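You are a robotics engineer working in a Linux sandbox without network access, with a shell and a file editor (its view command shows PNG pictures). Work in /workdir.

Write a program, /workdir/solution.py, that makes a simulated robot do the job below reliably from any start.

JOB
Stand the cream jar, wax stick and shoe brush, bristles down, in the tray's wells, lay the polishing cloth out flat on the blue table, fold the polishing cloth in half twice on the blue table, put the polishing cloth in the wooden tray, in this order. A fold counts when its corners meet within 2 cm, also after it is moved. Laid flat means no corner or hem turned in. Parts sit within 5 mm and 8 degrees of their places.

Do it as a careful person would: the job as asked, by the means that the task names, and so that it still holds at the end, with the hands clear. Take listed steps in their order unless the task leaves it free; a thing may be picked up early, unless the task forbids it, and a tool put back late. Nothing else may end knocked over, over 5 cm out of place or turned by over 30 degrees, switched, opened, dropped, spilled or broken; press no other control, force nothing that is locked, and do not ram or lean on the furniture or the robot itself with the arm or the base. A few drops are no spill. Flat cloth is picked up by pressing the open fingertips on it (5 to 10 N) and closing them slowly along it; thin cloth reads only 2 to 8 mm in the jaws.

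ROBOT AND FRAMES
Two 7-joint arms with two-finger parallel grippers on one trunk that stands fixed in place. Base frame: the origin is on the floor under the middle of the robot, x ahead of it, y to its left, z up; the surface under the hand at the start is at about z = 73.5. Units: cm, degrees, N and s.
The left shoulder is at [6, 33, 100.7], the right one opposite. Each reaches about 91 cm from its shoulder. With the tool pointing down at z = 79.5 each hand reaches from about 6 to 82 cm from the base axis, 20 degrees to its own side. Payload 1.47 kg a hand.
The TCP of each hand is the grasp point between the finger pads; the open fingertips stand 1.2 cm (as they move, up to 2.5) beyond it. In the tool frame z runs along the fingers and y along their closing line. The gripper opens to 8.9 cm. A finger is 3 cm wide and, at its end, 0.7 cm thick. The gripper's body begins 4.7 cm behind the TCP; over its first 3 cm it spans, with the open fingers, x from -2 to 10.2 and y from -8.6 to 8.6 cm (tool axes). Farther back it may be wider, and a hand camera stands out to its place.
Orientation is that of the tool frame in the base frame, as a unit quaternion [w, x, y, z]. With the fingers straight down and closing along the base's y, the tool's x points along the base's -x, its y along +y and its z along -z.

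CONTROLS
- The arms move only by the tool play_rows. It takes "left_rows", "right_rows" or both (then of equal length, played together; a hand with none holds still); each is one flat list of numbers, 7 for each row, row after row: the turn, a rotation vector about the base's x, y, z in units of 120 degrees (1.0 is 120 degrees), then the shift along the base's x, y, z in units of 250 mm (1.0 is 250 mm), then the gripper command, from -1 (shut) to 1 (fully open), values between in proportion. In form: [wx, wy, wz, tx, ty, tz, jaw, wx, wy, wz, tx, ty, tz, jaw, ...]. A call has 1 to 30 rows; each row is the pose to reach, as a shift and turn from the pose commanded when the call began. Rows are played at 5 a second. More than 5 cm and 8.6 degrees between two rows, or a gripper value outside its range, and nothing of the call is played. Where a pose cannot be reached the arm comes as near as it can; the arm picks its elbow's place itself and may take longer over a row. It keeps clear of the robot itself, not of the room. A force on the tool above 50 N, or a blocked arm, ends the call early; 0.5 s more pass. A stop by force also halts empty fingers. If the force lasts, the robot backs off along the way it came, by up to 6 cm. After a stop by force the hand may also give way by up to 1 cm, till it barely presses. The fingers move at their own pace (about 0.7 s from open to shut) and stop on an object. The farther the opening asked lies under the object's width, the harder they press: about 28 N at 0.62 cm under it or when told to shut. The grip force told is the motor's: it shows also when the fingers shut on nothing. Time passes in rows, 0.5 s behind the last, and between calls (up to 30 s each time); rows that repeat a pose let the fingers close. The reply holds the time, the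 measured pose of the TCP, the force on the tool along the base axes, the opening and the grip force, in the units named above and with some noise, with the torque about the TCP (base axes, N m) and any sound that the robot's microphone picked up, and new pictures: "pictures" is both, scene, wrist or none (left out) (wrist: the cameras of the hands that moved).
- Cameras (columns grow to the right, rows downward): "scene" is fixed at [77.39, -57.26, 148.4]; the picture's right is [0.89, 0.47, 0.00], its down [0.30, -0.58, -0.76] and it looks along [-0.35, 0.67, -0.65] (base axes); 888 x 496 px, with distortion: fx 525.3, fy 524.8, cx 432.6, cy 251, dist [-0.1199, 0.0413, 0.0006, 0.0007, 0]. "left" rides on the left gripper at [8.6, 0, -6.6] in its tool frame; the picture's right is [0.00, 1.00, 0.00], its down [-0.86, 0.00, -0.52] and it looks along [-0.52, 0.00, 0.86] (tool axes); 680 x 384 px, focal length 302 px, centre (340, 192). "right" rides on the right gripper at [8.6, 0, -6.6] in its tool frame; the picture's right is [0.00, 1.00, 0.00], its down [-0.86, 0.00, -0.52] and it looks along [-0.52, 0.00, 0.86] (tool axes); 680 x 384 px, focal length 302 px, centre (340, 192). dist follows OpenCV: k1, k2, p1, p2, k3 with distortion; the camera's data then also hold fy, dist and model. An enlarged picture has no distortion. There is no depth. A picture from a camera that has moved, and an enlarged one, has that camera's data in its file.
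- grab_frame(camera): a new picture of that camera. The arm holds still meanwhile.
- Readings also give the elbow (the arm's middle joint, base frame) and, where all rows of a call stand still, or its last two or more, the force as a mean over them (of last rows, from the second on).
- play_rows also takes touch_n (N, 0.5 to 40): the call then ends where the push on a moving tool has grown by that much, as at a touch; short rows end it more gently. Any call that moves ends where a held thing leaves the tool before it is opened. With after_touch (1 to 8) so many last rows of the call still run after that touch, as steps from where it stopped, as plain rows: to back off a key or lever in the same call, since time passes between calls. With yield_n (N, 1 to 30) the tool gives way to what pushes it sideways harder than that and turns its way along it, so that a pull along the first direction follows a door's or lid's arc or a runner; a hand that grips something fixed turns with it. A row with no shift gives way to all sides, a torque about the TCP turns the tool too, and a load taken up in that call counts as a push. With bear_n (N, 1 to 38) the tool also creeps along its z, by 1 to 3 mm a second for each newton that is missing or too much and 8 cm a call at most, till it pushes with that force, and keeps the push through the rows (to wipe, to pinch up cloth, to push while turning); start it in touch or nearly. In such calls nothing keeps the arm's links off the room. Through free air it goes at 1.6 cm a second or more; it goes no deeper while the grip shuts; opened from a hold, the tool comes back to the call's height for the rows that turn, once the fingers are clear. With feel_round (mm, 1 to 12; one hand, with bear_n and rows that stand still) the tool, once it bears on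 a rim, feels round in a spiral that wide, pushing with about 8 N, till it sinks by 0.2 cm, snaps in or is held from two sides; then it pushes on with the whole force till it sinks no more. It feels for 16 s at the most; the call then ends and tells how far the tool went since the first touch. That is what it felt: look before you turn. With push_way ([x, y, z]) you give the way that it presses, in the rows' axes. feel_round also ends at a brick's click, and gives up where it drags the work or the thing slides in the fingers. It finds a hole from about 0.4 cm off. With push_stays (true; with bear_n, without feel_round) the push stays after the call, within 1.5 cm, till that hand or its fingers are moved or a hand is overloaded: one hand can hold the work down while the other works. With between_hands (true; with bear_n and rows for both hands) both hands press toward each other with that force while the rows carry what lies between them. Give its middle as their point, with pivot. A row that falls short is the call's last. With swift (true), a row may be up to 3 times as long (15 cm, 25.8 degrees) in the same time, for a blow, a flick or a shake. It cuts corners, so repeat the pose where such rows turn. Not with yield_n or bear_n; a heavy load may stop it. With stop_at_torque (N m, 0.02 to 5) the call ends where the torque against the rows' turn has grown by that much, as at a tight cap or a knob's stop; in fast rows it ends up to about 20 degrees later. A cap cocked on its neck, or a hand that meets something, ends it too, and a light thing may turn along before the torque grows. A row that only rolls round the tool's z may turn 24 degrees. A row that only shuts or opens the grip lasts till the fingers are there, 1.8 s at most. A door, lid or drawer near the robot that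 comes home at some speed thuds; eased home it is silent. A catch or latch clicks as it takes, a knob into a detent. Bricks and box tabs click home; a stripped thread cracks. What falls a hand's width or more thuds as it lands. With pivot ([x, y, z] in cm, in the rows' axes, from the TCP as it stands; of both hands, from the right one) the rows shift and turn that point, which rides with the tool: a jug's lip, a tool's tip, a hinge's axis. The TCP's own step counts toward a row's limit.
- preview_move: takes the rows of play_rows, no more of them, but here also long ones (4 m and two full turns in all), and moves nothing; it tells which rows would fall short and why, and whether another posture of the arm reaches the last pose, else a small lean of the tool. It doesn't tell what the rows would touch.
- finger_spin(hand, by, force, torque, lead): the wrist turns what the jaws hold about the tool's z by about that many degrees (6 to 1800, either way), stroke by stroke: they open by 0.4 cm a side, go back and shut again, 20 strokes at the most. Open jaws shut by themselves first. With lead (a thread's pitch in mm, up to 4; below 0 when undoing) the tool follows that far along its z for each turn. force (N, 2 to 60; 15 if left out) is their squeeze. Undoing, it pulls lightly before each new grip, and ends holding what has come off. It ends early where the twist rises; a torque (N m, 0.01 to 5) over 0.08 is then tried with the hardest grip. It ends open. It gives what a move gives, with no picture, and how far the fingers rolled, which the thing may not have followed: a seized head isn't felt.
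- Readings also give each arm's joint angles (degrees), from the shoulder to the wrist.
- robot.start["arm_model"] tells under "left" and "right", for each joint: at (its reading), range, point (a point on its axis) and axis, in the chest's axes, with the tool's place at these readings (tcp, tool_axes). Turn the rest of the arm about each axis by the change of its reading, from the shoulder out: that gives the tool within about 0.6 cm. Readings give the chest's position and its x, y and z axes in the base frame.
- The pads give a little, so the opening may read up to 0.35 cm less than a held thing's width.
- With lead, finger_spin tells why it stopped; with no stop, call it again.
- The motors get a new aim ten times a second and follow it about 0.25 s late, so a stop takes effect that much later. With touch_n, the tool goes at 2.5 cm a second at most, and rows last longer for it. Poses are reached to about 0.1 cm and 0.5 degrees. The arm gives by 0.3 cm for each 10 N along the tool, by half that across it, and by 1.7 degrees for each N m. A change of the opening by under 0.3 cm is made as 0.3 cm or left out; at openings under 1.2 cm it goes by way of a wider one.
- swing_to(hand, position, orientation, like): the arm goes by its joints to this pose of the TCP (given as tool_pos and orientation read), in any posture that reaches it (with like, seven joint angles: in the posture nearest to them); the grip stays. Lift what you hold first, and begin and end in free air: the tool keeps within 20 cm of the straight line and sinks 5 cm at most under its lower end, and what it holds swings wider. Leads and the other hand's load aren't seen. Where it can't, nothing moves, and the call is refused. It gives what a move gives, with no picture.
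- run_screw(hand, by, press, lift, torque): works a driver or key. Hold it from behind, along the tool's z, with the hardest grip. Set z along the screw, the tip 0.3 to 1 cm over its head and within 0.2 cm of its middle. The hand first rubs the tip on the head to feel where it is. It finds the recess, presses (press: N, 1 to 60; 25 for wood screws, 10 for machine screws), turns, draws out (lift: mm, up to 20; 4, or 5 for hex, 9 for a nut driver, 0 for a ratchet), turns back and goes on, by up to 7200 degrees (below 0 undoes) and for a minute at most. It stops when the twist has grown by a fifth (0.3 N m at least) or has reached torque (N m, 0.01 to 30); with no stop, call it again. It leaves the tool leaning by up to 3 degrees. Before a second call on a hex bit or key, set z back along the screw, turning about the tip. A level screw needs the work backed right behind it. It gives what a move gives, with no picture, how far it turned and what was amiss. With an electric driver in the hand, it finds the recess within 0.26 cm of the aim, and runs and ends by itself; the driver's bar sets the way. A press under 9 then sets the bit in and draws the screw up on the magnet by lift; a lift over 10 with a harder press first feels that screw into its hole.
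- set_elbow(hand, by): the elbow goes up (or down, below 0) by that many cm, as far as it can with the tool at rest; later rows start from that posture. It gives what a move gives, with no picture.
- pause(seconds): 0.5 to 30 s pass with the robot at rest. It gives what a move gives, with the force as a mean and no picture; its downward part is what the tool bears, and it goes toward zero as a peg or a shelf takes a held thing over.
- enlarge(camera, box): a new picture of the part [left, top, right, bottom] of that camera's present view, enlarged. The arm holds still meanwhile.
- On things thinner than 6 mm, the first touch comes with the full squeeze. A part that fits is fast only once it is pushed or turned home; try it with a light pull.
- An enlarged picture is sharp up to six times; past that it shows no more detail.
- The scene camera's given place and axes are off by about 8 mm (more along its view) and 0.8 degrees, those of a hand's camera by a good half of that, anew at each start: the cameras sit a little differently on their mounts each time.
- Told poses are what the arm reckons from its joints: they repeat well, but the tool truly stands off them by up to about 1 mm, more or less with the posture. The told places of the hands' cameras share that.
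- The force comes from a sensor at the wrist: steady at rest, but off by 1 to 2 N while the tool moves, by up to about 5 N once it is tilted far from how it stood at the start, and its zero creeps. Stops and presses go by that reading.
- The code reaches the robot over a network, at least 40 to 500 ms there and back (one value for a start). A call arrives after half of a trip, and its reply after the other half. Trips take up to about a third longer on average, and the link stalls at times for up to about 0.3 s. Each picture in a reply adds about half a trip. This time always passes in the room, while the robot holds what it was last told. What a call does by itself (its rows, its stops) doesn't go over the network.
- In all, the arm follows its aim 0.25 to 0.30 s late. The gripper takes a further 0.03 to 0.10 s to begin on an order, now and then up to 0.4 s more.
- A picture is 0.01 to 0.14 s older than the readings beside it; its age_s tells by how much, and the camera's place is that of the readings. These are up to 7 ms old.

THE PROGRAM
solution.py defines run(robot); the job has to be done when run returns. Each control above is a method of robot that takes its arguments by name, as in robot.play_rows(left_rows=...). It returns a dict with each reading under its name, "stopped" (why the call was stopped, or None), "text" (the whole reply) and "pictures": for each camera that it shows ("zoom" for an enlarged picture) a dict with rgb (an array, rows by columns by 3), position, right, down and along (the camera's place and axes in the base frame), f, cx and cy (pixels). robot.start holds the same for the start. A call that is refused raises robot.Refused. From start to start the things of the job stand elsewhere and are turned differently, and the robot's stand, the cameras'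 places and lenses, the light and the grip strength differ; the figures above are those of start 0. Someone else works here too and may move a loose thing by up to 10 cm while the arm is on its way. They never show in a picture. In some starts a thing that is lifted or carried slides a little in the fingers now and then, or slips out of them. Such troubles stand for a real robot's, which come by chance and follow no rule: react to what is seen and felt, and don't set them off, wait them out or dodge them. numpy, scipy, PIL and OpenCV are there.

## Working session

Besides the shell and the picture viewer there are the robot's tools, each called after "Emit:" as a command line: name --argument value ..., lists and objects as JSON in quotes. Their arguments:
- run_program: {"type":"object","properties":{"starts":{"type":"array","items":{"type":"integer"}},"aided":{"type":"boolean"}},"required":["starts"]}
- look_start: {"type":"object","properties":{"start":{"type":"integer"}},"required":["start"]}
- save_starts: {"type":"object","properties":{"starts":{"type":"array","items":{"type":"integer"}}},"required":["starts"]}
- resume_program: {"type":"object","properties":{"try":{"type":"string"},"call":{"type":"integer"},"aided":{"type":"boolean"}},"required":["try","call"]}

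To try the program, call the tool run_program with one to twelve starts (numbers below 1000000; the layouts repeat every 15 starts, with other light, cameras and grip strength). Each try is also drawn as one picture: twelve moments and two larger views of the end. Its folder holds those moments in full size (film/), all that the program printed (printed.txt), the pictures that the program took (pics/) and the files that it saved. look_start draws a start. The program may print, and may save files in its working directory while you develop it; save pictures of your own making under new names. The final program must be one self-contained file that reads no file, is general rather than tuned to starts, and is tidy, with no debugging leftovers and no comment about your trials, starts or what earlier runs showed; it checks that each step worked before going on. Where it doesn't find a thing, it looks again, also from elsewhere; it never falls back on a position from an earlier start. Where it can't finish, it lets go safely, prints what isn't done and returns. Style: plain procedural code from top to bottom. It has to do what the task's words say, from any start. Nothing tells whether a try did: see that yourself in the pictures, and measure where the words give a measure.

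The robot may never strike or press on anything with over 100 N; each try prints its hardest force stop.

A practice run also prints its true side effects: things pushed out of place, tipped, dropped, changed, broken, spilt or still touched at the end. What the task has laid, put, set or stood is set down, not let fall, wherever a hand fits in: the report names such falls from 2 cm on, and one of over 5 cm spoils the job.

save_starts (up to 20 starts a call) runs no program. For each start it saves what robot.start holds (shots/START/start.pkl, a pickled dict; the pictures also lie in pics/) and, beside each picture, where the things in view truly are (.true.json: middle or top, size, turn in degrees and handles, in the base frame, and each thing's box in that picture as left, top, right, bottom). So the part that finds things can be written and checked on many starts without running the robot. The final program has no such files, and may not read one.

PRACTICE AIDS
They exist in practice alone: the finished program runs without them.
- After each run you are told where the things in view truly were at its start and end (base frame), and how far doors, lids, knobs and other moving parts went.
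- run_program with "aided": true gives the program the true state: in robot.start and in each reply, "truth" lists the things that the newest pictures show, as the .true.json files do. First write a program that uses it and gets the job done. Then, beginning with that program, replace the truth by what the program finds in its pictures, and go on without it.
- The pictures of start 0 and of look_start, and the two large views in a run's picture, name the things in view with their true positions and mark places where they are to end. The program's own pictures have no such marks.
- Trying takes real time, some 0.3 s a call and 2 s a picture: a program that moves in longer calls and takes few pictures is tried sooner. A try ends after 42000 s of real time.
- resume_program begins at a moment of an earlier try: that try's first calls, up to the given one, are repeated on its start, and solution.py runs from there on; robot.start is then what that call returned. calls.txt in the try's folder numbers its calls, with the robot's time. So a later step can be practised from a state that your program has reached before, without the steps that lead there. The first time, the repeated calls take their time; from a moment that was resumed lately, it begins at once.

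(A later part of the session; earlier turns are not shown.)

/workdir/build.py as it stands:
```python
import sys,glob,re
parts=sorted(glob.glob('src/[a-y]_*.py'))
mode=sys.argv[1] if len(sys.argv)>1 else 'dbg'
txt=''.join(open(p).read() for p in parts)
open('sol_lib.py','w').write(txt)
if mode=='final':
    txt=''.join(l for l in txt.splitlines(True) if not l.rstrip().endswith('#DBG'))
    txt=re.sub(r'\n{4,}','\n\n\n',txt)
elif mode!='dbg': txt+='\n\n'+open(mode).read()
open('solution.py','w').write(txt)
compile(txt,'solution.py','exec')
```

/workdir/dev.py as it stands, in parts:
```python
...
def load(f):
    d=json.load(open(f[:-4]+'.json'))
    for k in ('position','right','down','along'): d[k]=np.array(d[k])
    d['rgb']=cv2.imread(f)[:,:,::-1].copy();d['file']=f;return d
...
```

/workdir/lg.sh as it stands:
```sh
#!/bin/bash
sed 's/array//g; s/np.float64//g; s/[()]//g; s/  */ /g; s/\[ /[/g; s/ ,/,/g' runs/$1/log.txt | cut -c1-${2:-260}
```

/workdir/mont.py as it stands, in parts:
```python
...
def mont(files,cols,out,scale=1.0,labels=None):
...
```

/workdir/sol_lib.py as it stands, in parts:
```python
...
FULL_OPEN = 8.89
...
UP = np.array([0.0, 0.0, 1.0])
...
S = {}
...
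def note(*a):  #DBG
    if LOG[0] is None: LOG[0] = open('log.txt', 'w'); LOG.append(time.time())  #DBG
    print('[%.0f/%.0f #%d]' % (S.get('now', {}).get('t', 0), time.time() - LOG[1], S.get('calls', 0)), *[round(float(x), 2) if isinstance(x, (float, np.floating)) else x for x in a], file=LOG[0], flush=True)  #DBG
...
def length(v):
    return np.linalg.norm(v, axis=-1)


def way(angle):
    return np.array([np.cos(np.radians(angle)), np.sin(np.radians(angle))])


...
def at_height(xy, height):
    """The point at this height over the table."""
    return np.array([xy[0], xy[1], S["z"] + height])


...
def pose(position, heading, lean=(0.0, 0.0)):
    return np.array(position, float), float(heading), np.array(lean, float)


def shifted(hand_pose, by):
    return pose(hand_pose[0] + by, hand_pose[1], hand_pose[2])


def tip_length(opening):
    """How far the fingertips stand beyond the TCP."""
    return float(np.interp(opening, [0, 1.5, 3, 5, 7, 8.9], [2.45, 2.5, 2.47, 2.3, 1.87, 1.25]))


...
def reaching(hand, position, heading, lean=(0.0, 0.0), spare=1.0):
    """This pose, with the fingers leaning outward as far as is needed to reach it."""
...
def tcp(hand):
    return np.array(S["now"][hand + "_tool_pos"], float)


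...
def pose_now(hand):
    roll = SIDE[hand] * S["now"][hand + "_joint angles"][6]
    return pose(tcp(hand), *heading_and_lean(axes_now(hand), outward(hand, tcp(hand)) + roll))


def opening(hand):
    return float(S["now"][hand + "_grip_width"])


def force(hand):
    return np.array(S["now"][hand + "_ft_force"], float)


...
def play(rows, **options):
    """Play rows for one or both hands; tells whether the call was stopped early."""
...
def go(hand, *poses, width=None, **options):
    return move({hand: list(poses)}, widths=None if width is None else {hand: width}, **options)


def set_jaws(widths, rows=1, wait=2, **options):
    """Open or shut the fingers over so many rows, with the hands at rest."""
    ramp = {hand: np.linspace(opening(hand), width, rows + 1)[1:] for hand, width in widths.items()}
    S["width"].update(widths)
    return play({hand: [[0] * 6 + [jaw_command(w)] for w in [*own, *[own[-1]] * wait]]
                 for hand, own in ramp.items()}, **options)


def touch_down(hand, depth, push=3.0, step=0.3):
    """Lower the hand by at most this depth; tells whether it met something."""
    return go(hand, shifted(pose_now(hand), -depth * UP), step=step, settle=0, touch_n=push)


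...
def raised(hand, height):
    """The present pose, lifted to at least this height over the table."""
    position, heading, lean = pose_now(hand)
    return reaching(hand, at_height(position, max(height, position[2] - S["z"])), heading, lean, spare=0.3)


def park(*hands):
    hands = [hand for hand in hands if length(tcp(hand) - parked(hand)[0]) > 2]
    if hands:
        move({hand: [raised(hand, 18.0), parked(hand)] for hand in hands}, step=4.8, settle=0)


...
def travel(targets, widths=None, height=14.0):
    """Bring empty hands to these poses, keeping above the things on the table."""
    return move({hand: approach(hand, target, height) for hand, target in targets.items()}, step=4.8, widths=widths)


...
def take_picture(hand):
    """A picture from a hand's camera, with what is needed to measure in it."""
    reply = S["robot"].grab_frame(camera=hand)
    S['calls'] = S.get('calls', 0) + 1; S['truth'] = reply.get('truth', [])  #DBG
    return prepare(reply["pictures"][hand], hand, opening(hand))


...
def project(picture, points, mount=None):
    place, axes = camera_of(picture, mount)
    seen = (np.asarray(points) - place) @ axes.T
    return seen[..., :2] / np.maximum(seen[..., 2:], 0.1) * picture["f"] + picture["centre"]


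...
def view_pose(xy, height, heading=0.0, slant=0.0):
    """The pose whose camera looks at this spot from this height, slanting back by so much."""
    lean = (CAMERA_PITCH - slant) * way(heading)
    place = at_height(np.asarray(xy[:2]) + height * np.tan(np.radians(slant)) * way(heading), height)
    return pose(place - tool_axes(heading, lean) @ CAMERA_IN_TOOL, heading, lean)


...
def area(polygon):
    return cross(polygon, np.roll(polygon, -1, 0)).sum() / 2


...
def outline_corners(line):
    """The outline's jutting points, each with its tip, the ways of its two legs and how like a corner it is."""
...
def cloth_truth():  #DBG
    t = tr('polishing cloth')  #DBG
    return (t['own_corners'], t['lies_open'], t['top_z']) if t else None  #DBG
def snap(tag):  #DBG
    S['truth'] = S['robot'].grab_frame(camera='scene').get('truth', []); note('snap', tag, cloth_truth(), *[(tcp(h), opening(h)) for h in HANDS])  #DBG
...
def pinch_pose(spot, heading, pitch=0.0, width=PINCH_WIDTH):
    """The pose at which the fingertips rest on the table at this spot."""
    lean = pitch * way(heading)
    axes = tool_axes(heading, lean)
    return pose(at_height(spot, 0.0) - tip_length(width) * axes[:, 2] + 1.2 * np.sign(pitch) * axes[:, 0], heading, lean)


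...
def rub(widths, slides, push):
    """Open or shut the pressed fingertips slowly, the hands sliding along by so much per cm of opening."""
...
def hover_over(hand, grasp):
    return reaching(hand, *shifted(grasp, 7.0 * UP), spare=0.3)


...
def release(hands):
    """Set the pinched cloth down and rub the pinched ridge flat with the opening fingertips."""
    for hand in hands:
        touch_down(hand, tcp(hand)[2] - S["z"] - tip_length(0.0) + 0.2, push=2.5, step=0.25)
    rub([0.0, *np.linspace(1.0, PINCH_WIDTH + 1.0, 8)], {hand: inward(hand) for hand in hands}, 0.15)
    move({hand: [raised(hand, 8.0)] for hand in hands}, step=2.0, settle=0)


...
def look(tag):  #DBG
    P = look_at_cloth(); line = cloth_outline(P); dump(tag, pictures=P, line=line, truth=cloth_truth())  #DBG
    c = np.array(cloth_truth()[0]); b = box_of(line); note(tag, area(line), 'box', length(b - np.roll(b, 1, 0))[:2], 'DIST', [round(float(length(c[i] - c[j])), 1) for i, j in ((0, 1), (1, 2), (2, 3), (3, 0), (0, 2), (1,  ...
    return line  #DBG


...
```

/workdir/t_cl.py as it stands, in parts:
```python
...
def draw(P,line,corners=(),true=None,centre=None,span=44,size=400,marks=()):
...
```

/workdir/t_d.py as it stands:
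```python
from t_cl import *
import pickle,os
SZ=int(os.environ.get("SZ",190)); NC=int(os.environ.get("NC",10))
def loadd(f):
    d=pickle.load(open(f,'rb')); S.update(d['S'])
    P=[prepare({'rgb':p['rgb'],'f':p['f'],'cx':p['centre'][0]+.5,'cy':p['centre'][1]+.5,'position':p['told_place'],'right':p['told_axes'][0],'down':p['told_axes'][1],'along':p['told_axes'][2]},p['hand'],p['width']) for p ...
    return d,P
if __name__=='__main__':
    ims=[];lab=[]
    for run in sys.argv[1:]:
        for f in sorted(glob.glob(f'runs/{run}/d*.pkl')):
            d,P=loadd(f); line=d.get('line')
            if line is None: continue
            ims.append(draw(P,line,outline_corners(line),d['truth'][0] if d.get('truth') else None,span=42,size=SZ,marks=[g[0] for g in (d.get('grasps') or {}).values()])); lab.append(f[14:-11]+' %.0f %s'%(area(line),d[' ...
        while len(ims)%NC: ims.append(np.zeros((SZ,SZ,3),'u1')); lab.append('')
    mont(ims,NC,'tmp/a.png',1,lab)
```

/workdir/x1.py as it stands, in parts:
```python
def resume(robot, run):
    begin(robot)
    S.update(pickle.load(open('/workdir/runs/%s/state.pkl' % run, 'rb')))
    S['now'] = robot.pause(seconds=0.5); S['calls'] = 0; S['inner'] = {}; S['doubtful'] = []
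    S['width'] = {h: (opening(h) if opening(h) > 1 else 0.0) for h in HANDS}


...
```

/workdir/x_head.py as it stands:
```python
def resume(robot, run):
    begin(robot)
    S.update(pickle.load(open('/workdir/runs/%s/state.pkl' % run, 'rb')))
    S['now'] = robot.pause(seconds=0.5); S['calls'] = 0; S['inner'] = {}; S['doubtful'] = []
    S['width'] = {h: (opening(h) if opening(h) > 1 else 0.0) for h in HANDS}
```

View /workdir/tmp/a.png

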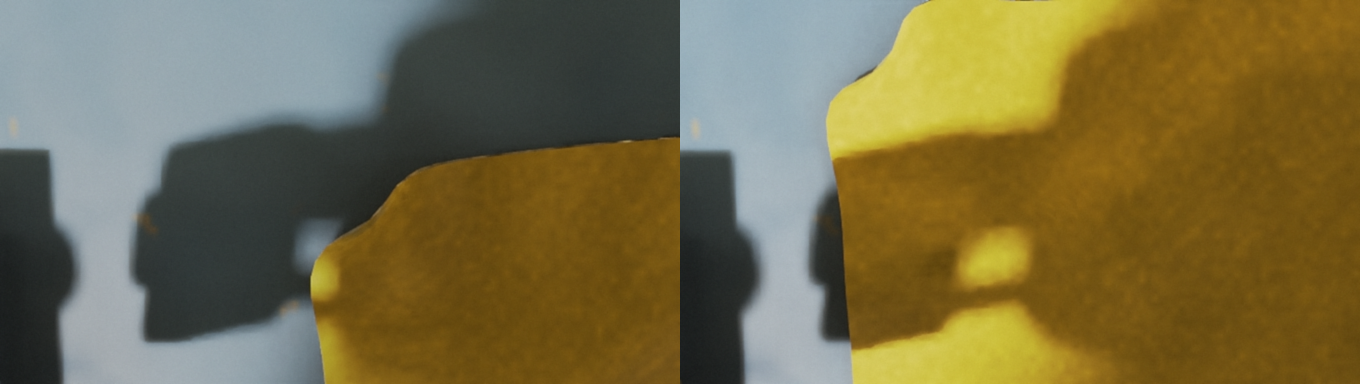

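```bash
cd /workdir && cat > xlib.py <<'EOF'


def closeup(hand, xy, tag):
    travel({hand: reaching(hand, *view_pose(xy, 14.0, 0.0, 10.0))}, {hand: FULL_OPEN})
    p = take_picture(hand)
    c = project(p, at_height(xy, 0.2))
    r = S['robot'].enlarge(camera=hand, box=[int(c[0]-90), int(c[1]-70), int(c[0]+90), int(c[1]+70)])
    cv2.imwrite('cu_%03d_%s.png' % (S['calls'], tag), r['pictures']['zoom']['rgb'][:, :, ::-1])
    snap(tag)

def corner(i):
    snap('c'); return np.array(cloth_truth()[0][i][:2])

def press(hand, spot, heading, width, push=2.0, pitch=0.0):
    g = pinch_pose(spot, heading, pitch, width=width)
    travel({hand: hover_over(hand, g)}, {hand: width}, height=10.0)
    go(hand, shifted(g, 1.2 * UP), step=0.5)
    go(hand, shifted(g, -0.5 * UP), step=0.25, settle=0, touch_n=push)
    note('touch', tcp(hand) - g[0], force(hand))
EOF
cat > cu.py <<'EOF'
import cv2,glob,sys,numpy as np
from mont import mont
fs=sorted(glob.glob('runs/%s/cu_*'%sys.argv[1]))
mont([cv2.resize(cv2.imread(f),None,fx=0.55,fy=0.55,interpolation=cv2.INTER_AREA) for f in fs],min(5,len(fs)),'tmp/a.png',1,[f.split('cu_')[1][:-4] for f in fs])
EOF
cat x_head.py xlib.py - > x1.py <<'EOF'

def run(robot):
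    resume(robot, '020_start0')
    out = way(45.0); hand = 'left'; park('right')
    # V1: shut tips on the ear, slide inward
    c = corner(1)
    press(hand, c - 0.2 * out, -45.0, 0.0)
    go(hand, shifted(pose_now(hand), -0.15 * UP), step=0.25)
    note('F', force(hand))
    go(hand, shifted(pose_now(hand), np.append(-3.0 * out, 0)), step=0.3)
    note('F', force(hand))
    go(hand, raised(hand, 8.0), step=2.0)
    closeup(hand, corner(1), 'V1')
    # V3: outer finger on the bare table
    c = corner(1)
    press(hand, c - 0.3 * out, -45.0, 4.0)
    rub(np.linspace(4.0, 0.0, 9), {hand: -out}, 0.3)
    go(hand, shifted(pose_now(hand), 2.5 * UP), step=0.75)
    note('V3', opening(hand)); snap('held')
    set_jaws({hand: 3.0})
    go(hand, raised(hand, 8.0), step=2.0)
    closeup(hand, corner(1), 'V3')
    # V4: crosswise
    c = corner(1)
    press(hand, c - 0.5 * out, 45.0, 4.0)
    rub(np.linspace(4.0, 0.0, 9), {hand: 0 * out}, 0.3)
    go(hand, shifted(pose_now(hand), np.append(2.0 * out, 2.5)), step=0.75)
    note('V4', opening(hand)); snap('held')
    set_jaws({hand: 3.0})
    go(hand, raised(hand, 8.0), step=2.0)
    closeup(hand, corner(1), 'V4')
EOF
python3 build.py x1.py; cat mont.py
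```

```text
import sys,cv2,numpy as np
def mont(files,cols,out,scale=1.0,labels=None):
    ims=[cv2.imread(f) if isinstance(f,str) else f for f in files]
    ims=[cv2.resize(i,None,fx=scale,fy=scale,interpolation=cv2.INTER_AREA) for i in ims]
    h=max(i.shape[0] for i in ims); w=max(i.shape[1] for i in ims)
    rows=(len(ims)+cols-1)//cols
    M=np.zeros((rows*h,cols*w,3),np.uint8)
    for k,i in enumerate(ims):
        r,c=divmod(k,cols); M[r*h:r*h+i.shape[0],c*w:c*w+i.shape[1]]=i
        l=labels[k] if labels else (files[k][-28:] if isinstance(files[k],str) else str(k))
        cv2.putText(M,l,(c*w+3,r*h+14),0,0.45,(0,0,0),3);cv2.putText(M,l,(c*w+3,r*h+14),0,0.45,(0,255,0),1)
    cv2.imwrite(out,M)
if __name__=='__main__':
    mont(sys.argv[4:],int(sys.argv[2]),sys.argv[1],float(sys.argv[3]))
```

Emit:
resume_program --try "020_start0" --call 237 --aided true

```text
start 0: the program ran to its end; ended at 545 s after 42 calls; force stops 0; side effects: none; picture: runs/022_start0/film.png
truly, at the start (base frame, cm): shoe brush middle [71.0, 24.0, 75.2], turned -90.0 degrees; cream jar middle [75.2, 15.1, 75.5], turned -47.0 degrees; wax stick middle [76.1, 22.1, 76.4], turned -179.0 degrees; polishing cloth middle [77.2, -7.7, 75.4], its own corners [[71.5, 2.2, 73.6], [76.1, -6.4, 73.6], [88.1, -13.0, 70.6], [70.2, -8.4, 73.8]], 25% lying open; blue table top [59.0, 0.5, 73.5], turned 0.0 degrees; wooden tray top [48.5, 20.0, 74.1], turned -90.0 degrees; guide plate middle [29.0, 59.5, 75.3], turned -90.0 degrees; top plate middle [37.2, 59.5, 75.8], turned -90.0 degrees; rib rest middle [29.0, 59.5, 74.1], turned -90.0 degrees; die base middle [46.5, 59.5, 78.6], turned -90.0 degrees; medium punch middle [33.2, 44.0, 76.5], turned -90.0 degrees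; medium punch middle [37.6, 44.0, 76.5], turned -90.0 degrees; large punch middle [42.0, 44.0, 76.5], turned -90.0 degrees; small punch middle [35.4, 40.0, 76.5], turned -90.0 degrees; medium punch middle [46.4, 44.0, 76.5], turned -90.0 degrees; small punch middle [39.8, 40.0, 76.5], turned -90.0 degrees
truly, at the end (base frame, cm): shoe brush middle [61.9, 24.8, 75.8], turned -91.0 degrees; cream jar middle [61.7, 16.7, 76.1], turned -136.0 degrees; wax stick middle [61.7, 12.0, 77.0], turned 92.0 degrees; polishing cloth middle [54.4, -8.6, 73.7], its own corners [[39.8, 6.1, 73.6], [67.4, 4.2, 73.6], [69.6, -22.6, 73.6], [39.9, -23.5, 73.7]], 97% lying open; blue table top [59.0, 0.5, 73.5], turned 0.0 degrees; wooden tray top [48.5, 19.9, 74.1], turned -90.0 degrees; wooden tray middle [52.0, 19.9, 74.8], turned -90.0 degrees; small punch middle [50.8, 44.0, 76.5], turned -90.0 degrees; punch rack middle [42.0, 42.0, 74.6], turned -90.0 degrees
truly, parts that move: ninth strap end turns from 0 (shut) to 125 (open) degrees: 125 at the start, 125 to 125 on the way, 125 at the end; first strap end turns from 0 (shut) to 125 (open) degrees: 125 at the start, 125 to 125 on the way, 125 at the end; second strap end turns from 0 (shut) to 125 (open) degrees: 125 at the start, 125 to 125 on the way, 125 at the end; eighth strap end turns from 0 (shut) to 125 (open) degrees: 125 at the start, 125 to 125 on the way, 125 at the end; third strap end turns from 0 (shut) to 125 (open) degrees: 125 at the start, 125 to 125 on the way, 125 at the end; seventh strap end turns from 0 (shut) to 125 (open) degrees: 125 at the start, 125 to 125 on the way, 125 at the end; fourth strap end turns from 0 (shut) to 125 (open) degrees: 125 at the start, 125 to 125 on the way, 125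 at the end; sixth strap end turns from 0 (shut) to 125 (open) degrees: 125 at the start, 125 to 125 on the way, 125 at the end
```

```bash
cd /workdir; ./lg.sh 022_start0 150 | grep -v "snap c"; python3 cu.py 022_start0
```

```text
[493/11 #4] touch [0.08 -0.04 0.31] [0.4 0.4 0.9]
[494/14 #5] F [0.1 0.6 2.9]
[497/24 #6] F [1. 1.1 3.2]
[502/34 #9] snap V1 [[37.4, 3.8, 73.6], [64.7, 2.6, 73.6], [67.5, -25.0, 73.6], [38.5, -25.7, 73.6]], 0.97, 74.9 [61.5, 2.61, 78.16], 8.89 [36., -52.0
[511/47 #12] touch [0. -0.11 0.3 ] [0.4 0.4 0.7]
[516/66 #14] V3 0.31
[516/68 #14] snap held [[37.4, 3.8, 73.6], [63.6, 0.4, 75.9], [67.5, -25.0, 73.6], [38.5, -25.7, 73.6]], 0.95, 77.1 [63.08, 0.94, 78.43], 0.31 [36.01,
[522/76 #18] snap V3 [[37.4, 3.8, 73.6], [65.1, 1.8, 73.6], [67.5, -25.0, 73.6], [38.5, -25.7, 73.6]], 0.97, 74.7 [61.87, 1.81, 78.21], 8.89 [36., -52
[532/86 #21] touch [0.02 -0.02 0.3 ] [0.5 0.2 0.9]
[538/107 #23] V4 0.2
[538/108 #23] snap held [[39.9, 6.2, 73.6], [67.1, 3.8, 75.8], [69.6, -22.4, 73.6], [39.9, -23.5, 73.7]], 0.96, 77.0 [66.21, 2.86, 78.43], 0.2 [36.01,
[544/116 #27] snap V4 [[39.8, 6.1, 73.6], [67.4, 4.2, 73.6], [69.6, -22.6, 73.6], [39.9, -23.5, 73.7]], 0.97, 74.7 [64.17, 4.18, 78.14], 8.89 [36., -5
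```

View /workdir/tmp/a.png

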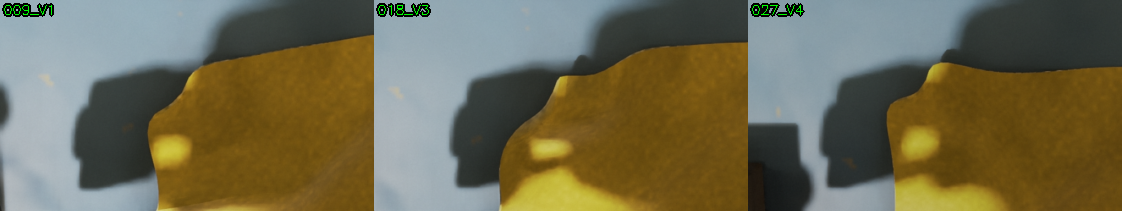

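```bash
cd /workdir && cat > t_h.py <<'EOF'
from t_d import *
ims=[];lab=[]
for f in sorted(glob.glob('runs/%s/d*.pkl'%sys.argv[1]))[:8]:
    d,P=loadd(f); T=np.array(d['truth'][0]); i=int(sys.argv[2])
    ims.append(draw(P,None,(),d['truth'][0],centre=T[i,:2],span=14,size=230,marks=[g[0] for g in (d.get('grasps') or {}).values()])); lab.append(f[16:20]+' z%.1f'%T[i,2]+' '+str([round(g[1]) for g in d['grasps'].values()]))
mont(ims,8,'tmp/a.png',1,lab)
EOF
python3 t_h.py 020_start0 1; cat > t_i.py <<'EOF'
from t_d import *
for run in sorted(glob.glob('runs/01[2-9]_*')+glob.glob('runs/020_*')):
    out=[];n=0
    for f in sorted(glob.glob(run+'/d*.pkl')):
        d=pickle.load(open(f,'rb'))
        if d.get('line') is None or not d.get('truth'): continue
        n+=area(d['line'])>600
        c=outline_corners(d['line']); t=np.array([d['line'][k['index']] for k in c]); T=np.array(d['truth'][0])[:,:2]
        for a in range(len(c)):
            b=(a+1)%len(c)
            if 1.4<length(t[a]-t[b])<2.6 and 105<c[a]['angle']<150 and 105<c[b]['angle']<150 and length(T-(t[a]+t[b])/2).min()<1.4: out.append((f[-15:-11],int(np.argmin(length(T-(t[a]+t[b])/2)))))
    print(run[5:],n,out,end='; ')
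EOF
python3 t_i.py
```

```text
012_start8 1 []; 013_start8 0 []; 014_start8 0 []; 015_start8 0 []; 016_start0 3 []; 016_start1 4 [('d208', 1)]; 016_start3 3 []; 016_start5 3 []; 016_start7 2 []; 016_start8 4 []; 017_start7 0 []; 018_start0 3 []; 018_start13 5 []; 018_start3 0 []; 018_start4 0 []; 018_start5 7 []; 018_start8 4 []; 019_start5 9 []; 020_start0 8 [('d170', 1), ('d226', 1), ('d282', 1)]; 020_start13 1 []; 020_start2 4 []; 020_start3 7 []; 020_start4 1 []; 020_start5 2 []; 020_start7 1 []; 020_start8 0 []; 
```

View /workdir/tmp/a.png

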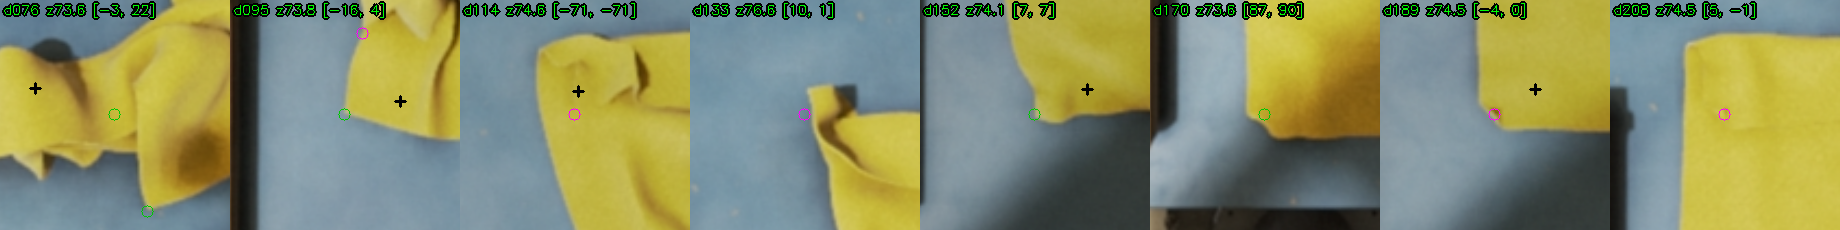

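```bash
cd /workdir && cat x_head.py xlib.py - > x1.py <<'EOF'

def run(robot):
    resume(robot, '020_start0')
    out = way(45.0); hand = 'left'
    c = corner(1)
    park('left')
    press('right', c - 17 * out + [2, -2], -45.0, 3.0)
    go('right', shifted(pose_now('right'), -0.45 * UP), step=0.25)
    note('pin', force('right'))
    for tag, heading, pitch, push in (('V5', 45.0, 0.0, 0.3), ('V5b', 45.0, 20.0, 0.3)):
        c = corner(1)
        press(hand, c - 1.5 * out, heading, 0.0, pitch=pitch)
        go(hand, shifted(pose_now(hand), -push * UP), step=0.25)
        note('F', force(hand))
        go(hand, shifted(pose_now(hand), np.append(3.0 * out, 0)), step=0.3)
        note('F', force(hand), force('right'))
        go(hand, shifted(pose_now(hand), np.append(2.0 * out, 0)), step=0.3)
        go(hand, raised(hand, 8.0), step=2.0)
        closeup(hand, corner(1), tag)
    c = corner(1)
    press(hand, c, 45.0, 0.0)
    go(hand, shifted(pose_now(hand), -0.8 * UP), step=0.25)
    note('F', force(hand))
    p = pose_now(hand)
    go(hand, *[shifted(p, np.append(0.7 * way(a), 0)) for a in range(0, 720, 45)], p, step=0.6)
    go(hand, raised(hand, 8.0), step=2.0)
    closeup(hand, corner(1), 'V6')
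    go('right', raised('right', 10.0), step=2.0); park('right')
    c = corner(1)
    press(hand, c - 4.0 * out, -45.0, 4.0)
    rub(np.linspace(4.0, 0.0, 9), {hand: 0 * out}, 0.4)
    go(hand, shifted(pose_now(hand), np.append(-5 * out, 9)), step=1.5)
    play({hand: [[0, 0, 0, *(np.append(k * 5 * out, 0) / 25), -1] for k in (1, -1, 1, -1, 1, -1, 0, 0)]}, swift=True)
    note('shaken', opening(hand))
    go(hand, shifted(pose_now(hand), np.append(5 * out, -8)), step=1.5)
    S['inner'][hand] = 0.0
    release([hand])
    closeup(hand, corner(1), 'V8')
EOF
python3 build.py x1.py
```

```text
(no output)
```

Emit:
resume_program --try "020_start0" --call 237 --aided true

```text
start 0: the program ran to its end; ended at 597 s after 63 calls; force stops 0; side effects: none; picture: runs/023_start0/film.png
truly, at the start (base frame, cm): shoe brush middle [71.0, 24.0, 75.2], turned -90.0 degrees; cream jar middle [75.2, 15.1, 75.5], turned -47.0 degrees; wax stick middle [76.1, 22.1, 76.4], turned -179.0 degrees; polishing cloth middle [77.2, -7.7, 75.4], its own corners [[71.5, 2.2, 73.6], [76.1, -6.4, 73.6], [88.1, -13.0, 70.6], [70.2, -8.4, 73.8]], 25% lying open; blue table top [59.0, 0.5, 73.5], turned 0.0 degrees; wooden tray top [48.5, 20.0, 74.1], turned -90.0 degrees; guide plate middle [29.0, 59.5, 75.3], turned -90.0 degrees; top plate middle [37.2, 59.5, 75.8], turned -90.0 degrees; rib rest middle [29.0, 59.5, 74.1], turned -90.0 degrees; die base middle [46.5, 59.5, 78.6], turned -90.0 degrees; medium punch middle [33.2, 44.0, 76.5], turned -90.0 degrees; medium punch middle [37.6, 44.0, 76.5], turned -90.0 degrees; large punch middle [42.0, 44.0, 76.5], turned -90.0 degrees; small punch middle [35.4, 40.0, 76.5], turned -90.0 degrees; medium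 punch middle [46.4, 44.0, 76.5], turned -90.0 degrees; small punch middle [39.8, 40.0, 76.5], turned -90.0 degrees
truly, at the end (base frame, cm): shoe brush middle [61.9, 24.8, 75.8], turned -91.0 degrees; cream jar middle [61.7, 16.7, 76.1], turned -136.0 degrees; wax stick middle [61.7, 12.0, 77.0], turned 92.0 degrees; polishing cloth middle [59.8, -3.2, 73.9], its own corners [[46.3, 9.9, 73.6], [70.3, 8.5, 73.6], [75.3, -16.1, 73.6], [45.7, -17.8, 73.7]], 85% lying open; blue table top [59.0, 0.5, 73.5], turned 0.0 degrees; wooden tray top [48.5, 19.9, 74.1], turned -90.0 degrees; wooden tray middle [52.0, 19.9, 74.8], turned -90.0 degrees; punch rack middle [42.0, 42.0, 74.6], turned -90.0 degrees
truly, parts that move: ninth strap end turns from 0 (shut) to 125 (open) degrees: 125 at the start, 125 to 125 on the way, 125 at the end; first strap end turns from 0 (shut) to 125 (open) degrees: 125 at the start, 125 to 125 on the way, 125 at the end; second strap end turns from 0 (shut) to 125 (open) degrees: 125 at the start, 125 to 125 on the way, 125 at the end; eighth strap end turns from 0 (shut) to 125 (open) degrees: 125 at the start, 125 to 125 on the way, 125 at the end; third strap end turns from 0 (shut) to 125 (open) degrees: 125 at the start, 125 to 125 on the way, 125 at the end; seventh strap end turns from 0 (shut) to 125 (open) degrees: 125 at the start, 125 to 125 on the way, 125 at the end; fourth strap end turns from 0 (shut) to 125 (open) degrees: 125 at the start, 125 to 125 on the way, 125 at the end; sixth strap end turns from 0 (shut) to 125 (open) degrees: 125 at the start, 125 to 125 on the way, 125 at the end
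```

```bash
cd /workdir; ./lg.sh 023_start0 130 | grep -v "snap c"; python3 cu.py 023_start0
```

```text
[494/11 #4] touch [0.05 -0.02 0.18] [-0.1 0.5 0.7]
[495/15 #5] pin [-2.1 -0.5 6.8]
[506/51 #8] touch [0.02 0. 0.31] [0.5 0.3 1. ]
[507/56 #9] F [0.2 0.7 4.2]
[510/68 #10] F [-1. -1.1 4.1] [-0.1 0.9 0.5]
[517/99 #14] snap V5 [[40.3, 5.7, 73.6], [68.1, 5.2, 73.6], [69.9, -22.0, 73.6], [40.3, -23.3, 73.6]], 0.96, 74.5 [64.9, 5.12, 78.
[526/126 #17] touch [-0. -0.02 0.31] [0.4 0.6 0.9]
[527/129 #18] F [-0.4 0.7 4.4]
[530/137 #19] F [-0.3 -0.4 3.8] [-0.7 0.4 0.1]
[537/163 #23] snap V5b [[42.9, 8.6, 73.6], [71.1, 8.2, 73.6], [72.3, -19.6, 73.6], [42.9, -20.5, 73.7]], 0.98, 74.4 [67.97, 8.19, 
[546/188 #26] touch [-0.02 -0.02 0.3 ] [0.1 0.3 1.4]
[548/195 #27] F [-1.9 1.1 9.6]
[558/237 #31] snap V6 [[43.2, 8.9, 73.6], [71.1, 8.1, 73.6], [72.5, -19.5, 73.6], [43.0, -20.4, 73.7]], 0.97, 74.5 [67.84, 8.17, 7
[572/253 #36] touch [0.02 -0. 0.3 ] [0.6 0.1 1. ]
[583/299 #39] shaken 0.2
[596/337 #45] snap V8 [[46.3, 9.9, 73.6], [70.3, 8.5, 73.6], [75.3, -16.1, 73.6], [45.7, -17.8, 73.7]], 0.85, 76.6 [67.09, 8.5, 78
```

View /workdir/tmp/a.png

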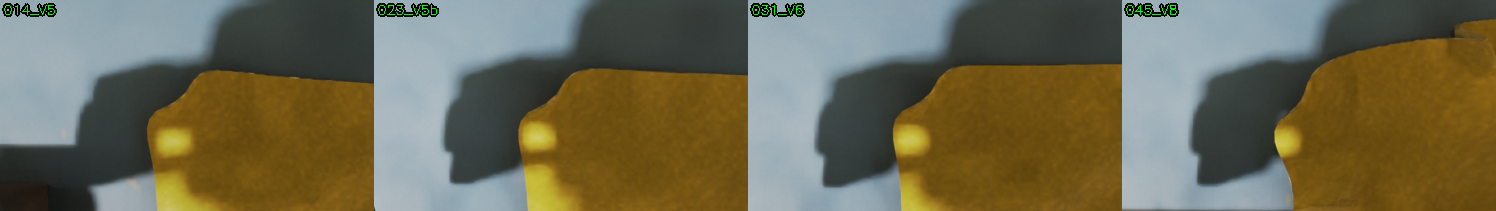

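```bash
cd /workdir && cat x_head.py xlib.py - > x1.py <<'EOF'

def run(robot):
    resume(robot, '020_start0')
    out = way(45.0); hand = 'left'
    c = corner(1)
    park('left')
    press('right', c - 17 * out + [2, -2], -45.0, 3.0)
    for tag, heading, pitch, push, d in (('V5', 45.0, 0.0, 0.45, 45.0), ('V5b', 45.0, 25.0, 0.45, 45.0), ('V5c', -45.0, 0.0, 0.3, 45.0), ('V5d', 45.0, -20.0, 0.45, 30.0)):
        c = corner(1)
        press(hand, c - 2.0 * way(d), heading, 0.0, pitch=pitch)
        set_jaws({'right': 3.0}, wait=8, bear_n=18.0, push_stays=True)
        go(hand, shifted(pose_now(hand), -push * UP), step=0.25)
        note('F', force(hand), force('right'))
        go(hand, shifted(pose_now(hand), np.append(2.5 * way(d), 0)), step=0.3)
        note('F', force(hand), force('right'))
        go(hand, shifted(pose_now(hand), np.append(3.5 * way(d), 0)), step=0.3)
        go(hand, raised(hand, 8.0), step=2.0)
        closeup(hand, corner(1), tag)
EOF
python3 build.py x1.py
```

```text
(no output)
```

Emit:
resume_program --try "020_start0" --call 237 --aided true

```text
start 0: the program ran to its end; ended at 601 s after 93 calls; force stops 0; side effects: care cloth is still touched; picture: runs/024_start0/film.png
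truly, at the start (base frame, cm): shoe brush middle [71.0, 24.0, 75.2], turned -90.0 degrees; cream jar middle [75.2, 15.1, 75.5], turned -47.0 degrees; wax stick middle [76.1, 22.1, 76.4], turned -179.0 degrees; polishing cloth middle [77.2, -7.7, 75.4], its own corners [[71.5, 2.2, 73.6], [76.1, -6.4, 73.6], [88.1, -13.0, 70.6], [70.2, -8.4, 73.8]], 25% lying open; blue table top [59.0, 0.5, 73.5], turned 0.0 degrees; wooden tray top [48.5, 20.0, 74.1], turned -90.0 degrees; guide plate middle [29.0, 59.5, 75.3], turned -90.0 degrees; top plate middle [37.2, 59.5, 75.8], turned -90.0 degrees; rib rest middle [29.0, 59.5, 74.1], turned -90.0 degrees; die base middle [46.5, 59.5, 78.6], turned -90.0 degrees; medium punch middle [33.2, 44.0, 76.5], turned -90.0 degrees; medium punch middle [37.6, 44.0, 76.5], turned -90.0 degrees; large punch middle [42.0, 44.0, 76.5], turned -90.0 degrees; small punch middle [35.4, 40.0, 76.5], turned -90.0 degrees; medium punch middle [46.4, 44.0, 76.5], turned -90.0 degrees; small punch middle [39.8, 40.0, 76.5], turned -90.0 degrees
truly, at the end (base frame, cm): shoe brush middle [61.9, 24.8, 75.8], turned -91.0 degrees; cream jar middle [61.7, 16.7, 76.1], turned -136.0 degrees; wax stick middle [61.7, 12.0, 77.0], turned 92.0 degrees; polishing cloth middle [54.0, -10.1, 73.8], its own corners [[40.4, 5.1, 73.6], [68.1, -1.0, 73.6], [69.2, -22.8, 73.6], [39.9, -24.2, 73.6]], 86% lying open; blue table top [59.0, 0.5, 73.5], turned 0.0 degrees; wooden tray middle [52.0, 19.9, 74.8], turned -90.0 degrees
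truly, parts that move: ninth strap end turns from 0 (shut) to 125 (open) degrees: 125 at the start, 125 to 125 on the way, 125 at the end; first strap end turns from 0 (shut) to 125 (open) degrees: 125 at the start, 125 to 125 on the way, 125 at the end; second strap end turns from 0 (shut) to 125 (open) degrees: 125 at the start, 125 to 125 on the way, 125 at the end; eighth strap end turns from 0 (shut) to 125 (open) degrees: 125 at the start, 125 to 125 on the way, 125 at the end; third strap end turns from 0 (shut) to 125 (open) degrees: 125 at the start, 125 to 125 on the way, 125 at the end; seventh strap end turns from 0 (shut) to 125 (open) degrees: 125 at the start, 125 to 125 on the way, 125 at the end; fourth strap end turns from 0 (shut) to 125 (open) degrees: 125 at the start, 125 to 125 on the way, 125 at the end; sixth strap end turns from 0 (shut) to 125 (open) degrees: 125 at the start, 125 to 125 on the way, 125 at the end
```

```bash
cd /workdir; ./lg.sh 024_start0 130 | grep -v "snap c"; python3 cu.py 024_start0
```

```text
[493/11 #4] touch [-0.01 -0.04 0.17] [-0.5 0.4 0.3]
[503/45 #7] touch [-0.02 -0.04 0.26] [0.5 0.3 0.8]
[506/60 #9] F [-0.9 1.2 5.3] [-3.4 -0.8 16.9]
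[509/68 #10] F [-1.8 -1.2 6.5] [-4.3 -1.2 18.8]
[517/96 #13] !! left hand out of reach, approached as far as the arm can: row 9 row 9: the arm would meet the other arm; short by 
[518/98 #14] !! left hand out of reach, approached as far as the arm can: row 1 row 1: the arm would meet the other arm; short by 
[518/101 #15] !! left hand out of reach, approached as far as the arm can: row 1 row 1: the arm would meet the other arm; short by
[519/103 #16] !! left hand out of reach, approached as far as the arm can: row 1 row 1: the arm would meet the other arm; short by
[519/106 #17] snap V5 [[40.5, 5.2, 73.6], [65.9, -3.2, 73.6], [69.2, -22.8, 73.6], [39.9, -24.2, 73.6]], 0.83, 75.8 [63.12, -2.56,
[522/112 #18] !! left hand out of reach, approached as far as the arm can: row 2 row 2: the arm would meet the other arm; short by
[523/115 #19] !! left hand out of reach, approached as far as the arm can: row 1 row 1: the arm would meet the other arm; short by
[524/118 #20] !! left hand out of reach, approached as far as the arm can: row 1 row 1: the arm would meet the other arm; short by
[525/121 #21] !! left hand out of reach, approached as far as the arm can: row 1 row 1: the arm would meet the other arm; short by
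[526/124 #22] !! left hand out of reach, approached as far as the arm can: row 1 row 1: the arm would meet the other arm; short by
[526/127 #23] !! left hand out of reach, approached as far as the arm can: row 1 row 1: the arm would meet the other arm; short by
[527/131 #24] !! left hand out of reach, approached as far as the arm can: row 1 row 1: the arm would meet the other arm; short by
[528/134 #25] !! left hand out of reach, approached as far as the arm can: row 1 row 1: the arm would meet the other arm; short by
[529/138 #26] !! left hand out of reach, approached as far as the arm can: row 2 row 2: the arm would meet the other arm; short by
[530/141 #27] !! left hand out of reach, approached as far as the arm can: row 1 row 1: the arm would meet the other arm; short by
[531/145 #28] !! left hand out of reach, approached as far as the arm can: row 1 row 1: the arm would meet the other arm; short by
[532/148 #29] !! left hand out of reach, approached as far as the arm can: row 1 row 1: the arm would meet the other arm; short by
[532/148 #29] touch [-1.39 2. 11.24] [0.8 0.4 0. ]
[536/161 #31] !! left hand out of reach, approached as far as the arm can: row 2 row 2: the arm would meet the other arm; short by
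[536/165 #32] F [1.2 0.7 0.6] [-1.3 0.1 17.2]
[539/174 #33] F [0.4 0. 0. ] [-1.7 -0.1 17.7]
[545/195 #36] !! left hand out of reach, approached as far as the arm can: row 3 row 3: the arm would meet the other arm; short by
[546/198 #37] !! left hand out of reach, approached as far as the arm can: row 1 row 1: the arm would meet the other arm; short by
[547/201 #38] !! left hand out of reach, approached as far as the arm can: row 1 row 1: the arm would meet the other arm; short by
[548/203 #39] !! left hand out of reach, approached as far as the arm can: row 1 row 1: the arm would meet the other arm; short by
[548/207 #40] snap V5b [[40.5, 5.2, 73.6], [65.9, -3.2, 73.6], [69.2, -22.8, 73.6], [39.9, -24.2, 73.6]], 0.83, 75.8 [63.52, -2.35
[550/215 #41] !! left hand out of reach, approached as far as the arm can: row 2 row 2: the arm would meet the other arm; short by
[551/218 #42] !! left hand out of reach, approached as far as the arm can: row 1 row 1: the arm would meet the other arm; short by
[552/222 #43] !! left hand out of reach, approached as far as the arm can: row 1 row 1: the arm would meet the other arm; short by
[553/225 #44] !! left hand out of reach, approached as far as the arm can: row 1 row 1: the arm would meet the other arm; short by
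[554/228 #45] !! left hand out of reach, approached as far as the arm can: row 1 row 1: the arm would meet the other arm; short by
[555/231 #46] !! left hand out of reach, approached as far as the arm can: row 1 row 1: the arm would meet the other arm; short by
[556/234 #47] !! left hand out of reach, approached as far as the arm can: row 1 row 1: the arm would meet the other arm; short by
[557/238 #48] !! left hand out of reach, approached as far as the arm can: row 1 row 1: the arm would meet the other arm; short by
[558/242 #49] !! left hand out of reach, approached as far as the arm can: row 2 row 2: the arm would meet the other arm; short by
[559/245 #50] !! left hand out of reach, approached as far as the arm can: row 1 row 1: the arm would meet the other arm; short by
[560/249 #51] !! left hand out of reach, approached as far as the arm can: row 1 row 1: the arm would meet the other arm; short by
[560/252 #52] !! left hand out of reach, approached as far as the arm can: row 1 row 1: the arm would meet the other arm; short by
[560/252 #52] touch [-0.96 2.04 11.27] [0.8 0.4 0.6]
[564/266 #54] F [0.8 0.8 0.3] [-2.5 -0.3 17.7]
[567/275 #55] F [0.5 0.2 0.1] [-2. -0.4 17.5]
[573/296 #58] !! left hand out of reach, approached as far as the arm can: row 3 row 3: the arm would meet the other arm; short by
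[574/299 #59] !! left hand out of reach, approached as far as the arm can: row 1 row 1: the arm would meet the other arm; short by
[574/302 #60] !! left hand out of reach, approached as far as the arm can: row 1 row 1: the arm would meet the other arm; short by
[575/305 #61] !! left hand out of reach, approached as far as the arm can: row 1 row 1: the arm would meet the other arm; short by
[575/309 #62] snap V5c [[40.5, 5.2, 73.6], [65.9, -3.2, 73.6], [69.2, -22.8, 73.6], [39.9, -24.2, 73.6]], 0.83, 75.8 [63.51, -2.42
[585/342 #65] touch [0.1 -0.02 0.35] [0.4 -0.3 1.3]
[589/356 #67] F [-0.6 -0.3 7.2] [-1.8 0. 17.3]
[592/367 #68] F [-1.4 0.3 7. ] [-1.6 -0.1 17.2]
[592/370 #69] !! left hand out of reach, approached as far as the arm can: row 1 row 1: the arm is stretched; short by 0.5 cm and 
[593/373 #70] !! left hand out of reach, approached as far as the arm can: row 1 row 1: the arm is stretched; short by 0.4 cm and 
[594/378 #71] !! left hand out of reach, approached as far as the arm can: row 2 row 2: the arm is stretched; short by 0.5 cm and 
[595/381 #72] !! left hand out of reach, approached as far as the arm can: row 1 row 1: the arm is stretched; short by 0.4 cm and 
[600/404 #75] snap V5d [[40.4, 5.1, 73.6], [68.1, -1.0, 73.6], [69.2, -22.8, 73.6], [39.9, -24.2, 73.6]], 0.86, 75.7 [64.95, -1.05
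```

View /workdir/tmp/a.png

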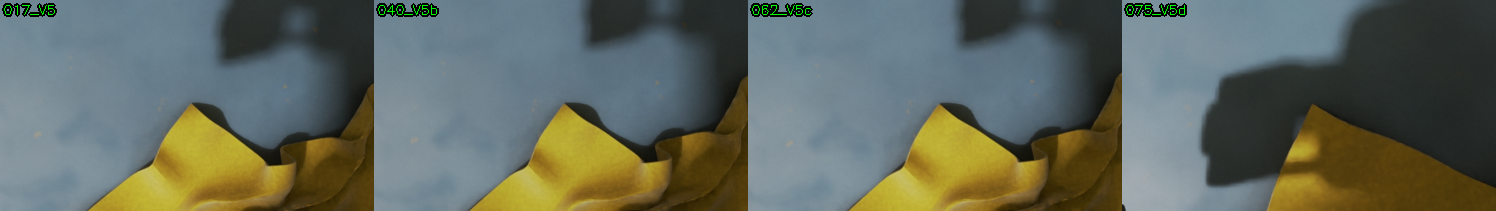

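```bash
cd /workdir && cat x_head.py xlib.py - > x1.py <<'EOF'

def run(robot):
    resume(robot, '020_start0')
    out = way(45.0); hand = 'left'
    park('right')
    for tag, roll, push in (('r2', 2.0, 0.9), ('r1', 1.0, 0.9), ('r3', 3.0, 1.0)):
        c = corner(1)
        g = pinch_pose(c - 2.6 * out, -45.0, width=2.0)
        g = pose(g[0], g[1], roll * out)
        travel({hand: hover_over(hand, g)}, {hand: 2.0}, height=10.0)
        go(hand, shifted(g, 1.2 * UP), step=0.5)
        go(hand, shifted(g, -0.5 * UP), step=0.25, settle=0, touch_n=2.0)
        rub(np.linspace(2.0, 4.0, 5), {hand: -out}, push)
        note('rubbed', force(hand), S['now'][hand + '_torque']); snap('mid')
        rub(np.linspace(4.0, 7.5, 8), {hand: -out}, 0.0)
        note('rubbed', force(hand), S['now'][hand + '_torque'])
        go(hand, raised(hand, 8.0), step=2.0)
        closeup(hand, corner(1), tag)
EOF
python3 build.py x1.py
```

```text
(no output)
```

Emit:
resume_program --try "020_start0" --call 237 --aided true

```text
start 0: the program ran to its end; ended at 543 s after 41 calls; force stops 0; side effects: none; picture: runs/025_start0/film.png
truly, at the start (base frame, cm): shoe brush middle [71.0, 24.0, 75.2], turned -90.0 degrees; cream jar middle [75.2, 15.1, 75.5], turned -47.0 degrees; wax stick middle [76.1, 22.1, 76.4], turned -179.0 degrees; polishing cloth middle [77.2, -7.7, 75.4], its own corners [[71.5, 2.2, 73.6], [76.1, -6.4, 73.6], [88.1, -13.0, 70.6], [70.2, -8.4, 73.8]], 25% lying open; blue table top [59.0, 0.5, 73.5], turned 0.0 degrees; wooden tray top [48.5, 20.0, 74.1], turned -90.0 degrees; guide plate middle [29.0, 59.5, 75.3], turned -90.0 degrees; top plate middle [37.2, 59.5, 75.8], turned -90.0 degrees; rib rest middle [29.0, 59.5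, 74.1], turned -90.0 degrees; die base middle [46.5, 59.5, 78.6], turned -90.0 degrees; medium punch middle [33.2, 44.0, 76.5], turned -90.0 degrees; medium punch middle [37.6, 44.0, 76.5], turned -90.0 degrees; large punch middle [42.0, 44.0, 76.5], turned -90.0 degrees; small punch middle [35.4, 40.0, 76.5], turned -90.0 degrees; medium punch middle [46.4, 44.0, 76.5], turned -90.0 degrees; small punch middle [39.8, 40.0, 76.5], turned -90.0 degrees
truly, at the end (base frame, cm): shoe brush middle [61.9, 24.8, 75.8], turned -91.0 degrees; cream jar middle [61.7, 16.7, 76.1], turned -136.0 degrees; polishing cloth middle [54.7, -8.7, 73.7], its own corners [[39.6, 5.7, 73.6], [68.2, 5.1, 73.6], [69.7, -23.2, 73.6], [40.2, -23.7, 73.6]], 100% lying open; blue table top [59.0, 0.5, 73.5], turned 0.0 degrees; wooden tray top [48.5, 19.9, 74.1], turned -90.0 degrees; wooden tray middle [52.0, 19.9, 74.8], turned -90.0 degrees; small punch middle [50.8, 44.0, 76.5], turned -90.0 degrees; punch rack middle [42.0, 42.0, 74.6], turned -90.0 degrees
truly, parts that move: ninth strap end turns from 0 (shut) to 125 (open) degrees: 125 at the start, 125 to 125 on the way, 125 at the end; first strap end turns from 0 (shut) to 125 (open) degrees: 125 at the start, 125 to 125 on the way, 125 at the end; second strap end turns from 0 (shut) to 125 (open) degrees: 125 at the start, 125 to 125 on the way, 125 at the end; eighth strap end turns from 0 (shut) to 125 (open) degrees: 125 at the start, 125 to 125 on the way, 125 at the end; third strap end turns from 0 (shut) to 125 (open) degrees: 125 at the start, 125 to 125 on the way, 125 at the end; seventh strap end turns from 0 (shut) to 125 (open) degrees: 125 at the start, 125 to 125 on the way, 125 at the end; fourth strap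 end turns from 0 (shut) to 125 (open) degrees: 125 at the start, 125 to 125 on the way, 125 at the end; sixth strap end turns from 0 (shut) to 125 (open) degrees: 125 at the start, 125 to 125 on the way, 125 at the end
```

```bash
cd /workdir; ./lg.sh 025_start0 130 | grep -v "snap c" | head -20; python3 cu.py 025_start0
```

```text
[495/15 #5] rubbed [-1.8 -1.4 8.3] [-0.15, 0.11, 0.0]
[495/16 #5] snap mid [[37.7, 3.9, 73.6], [66.3, 3.2, 73.6], [67.6, -25.0, 73.6], [38.5, -25.5, 73.7]], 0.98, 74.4 [64.36, 1.34, 75
[498/24 #6] rubbed [-1.4 -1.3 6.3] [-0.14, 0.12, 0.0]
[503/33 #9] snap r2 [[38.0, 4.2, 73.6], [66.4, 3.6, 73.6], [68.2, -24.5, 73.6], [38.8, -25.1, 73.6]], 1.0, 74.5 [63.23, 3.69, 78.1
[515/50 #13] rubbed [-1.5 -1.3 9.3] [-0.13, 0.19, 0.02]
[515/52 #13] snap mid [[38.4, 4.5, 73.6], [66.9, 3.8, 73.6], [68.3, -24.5, 73.6], [38.9, -24.8, 73.6]], 0.98, 74.3 [65.38, 2.21, 7
[518/62 #14] rubbed [-1.9 -0.6 7.2] [-0.14, 0.19, 0.03]
[523/70 #17] snap r1 [[38.8, 4.9, 73.6], [67.3, 4.3, 73.6], [68.9, -23.9, 73.6], [39.4, -24.4, 73.6]], 1.0, 74.5 [64.06, 4.35, 78.
[534/87 #21] rubbed [-0.8 -1.4 8.7] [-0.08, 0.14, 0.01]
[534/89 #21] snap mid [[39.3, 5.3, 73.6], [67.8, 4.6, 73.6], [69.2, -23.7, 73.6], [39.8, -23.9, 73.6]], 0.98, 74.2 [66.22, 2.89, 7
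[537/99 #22] rubbed [-1.6 -0.9 6.3] [-0.09, 0.14, 0.02]
[542/107 #25] snap r3 [[39.6, 5.7, 73.6], [68.2, 5.1, 73.6], [69.7, -23.2, 73.6], [40.2, -23.7, 73.6]], 1.0, 74.5 [65.02, 5.15, 78
```

View /workdir/tmp/a.png

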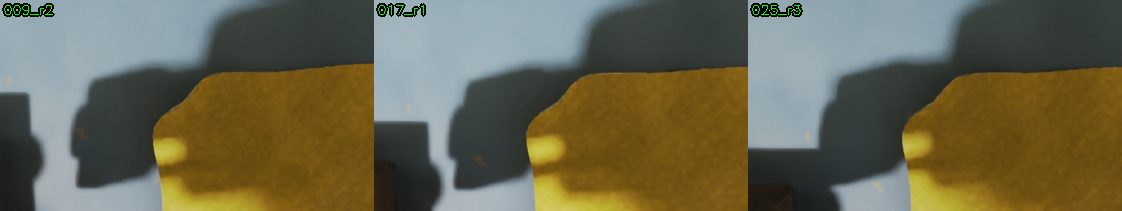

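```bash
cd /workdir && cat x_head.py xlib.py - > x1.py <<'EOF'

def run(robot):
    resume(robot, '020_start5')
    hand = 'right'; park('left')
    k = 0
    for rep in range(2):
        for w, push, pitch in ((7.0, 0.7, 0), (4.5, 0.7, 0), (7.0, 0.42, 0), (5.5, 0.6, 10), (4.5, 0.25, 0)):
            snap('c'); c = np.array(cloth_truth()[0])[:, :2]
            a, b = (c[1] + c[2]) / 2, (c[0] + c[3]) / 2
            spot = a + (b - a) * (0.5, 0.25, 0.75)[k % 3] + [0, 2.2]; k += 1
            press(hand, spot, -90.0, w, push=3.0, pitch=-pitch)
            rub(np.linspace(w, 0.0, int(w / 0.45)), {hand: np.zeros(2)}, push)
            f = force(hand)[2]
            go(hand, shifted(pose_now(hand), 2.0 * UP), step=0.75)
            note('RES', w, push, pitch, f, opening(hand), S['now'][hand + '_grip_force'])
            touch_down(hand, tcp(hand)[2] - S["z"] - tip_length(0.0) + 0.2, push=2.5, step=0.25)
            rub([0.0, *np.linspace(1.0, w + 1.0, 8)], {hand: np.zeros(2)}, 0.2)
            go(hand, raised(hand, 8.0), step=2.0, settle=0)
    look('x')
EOF
python3 build.py x1.py
```

```text
(no output)
```

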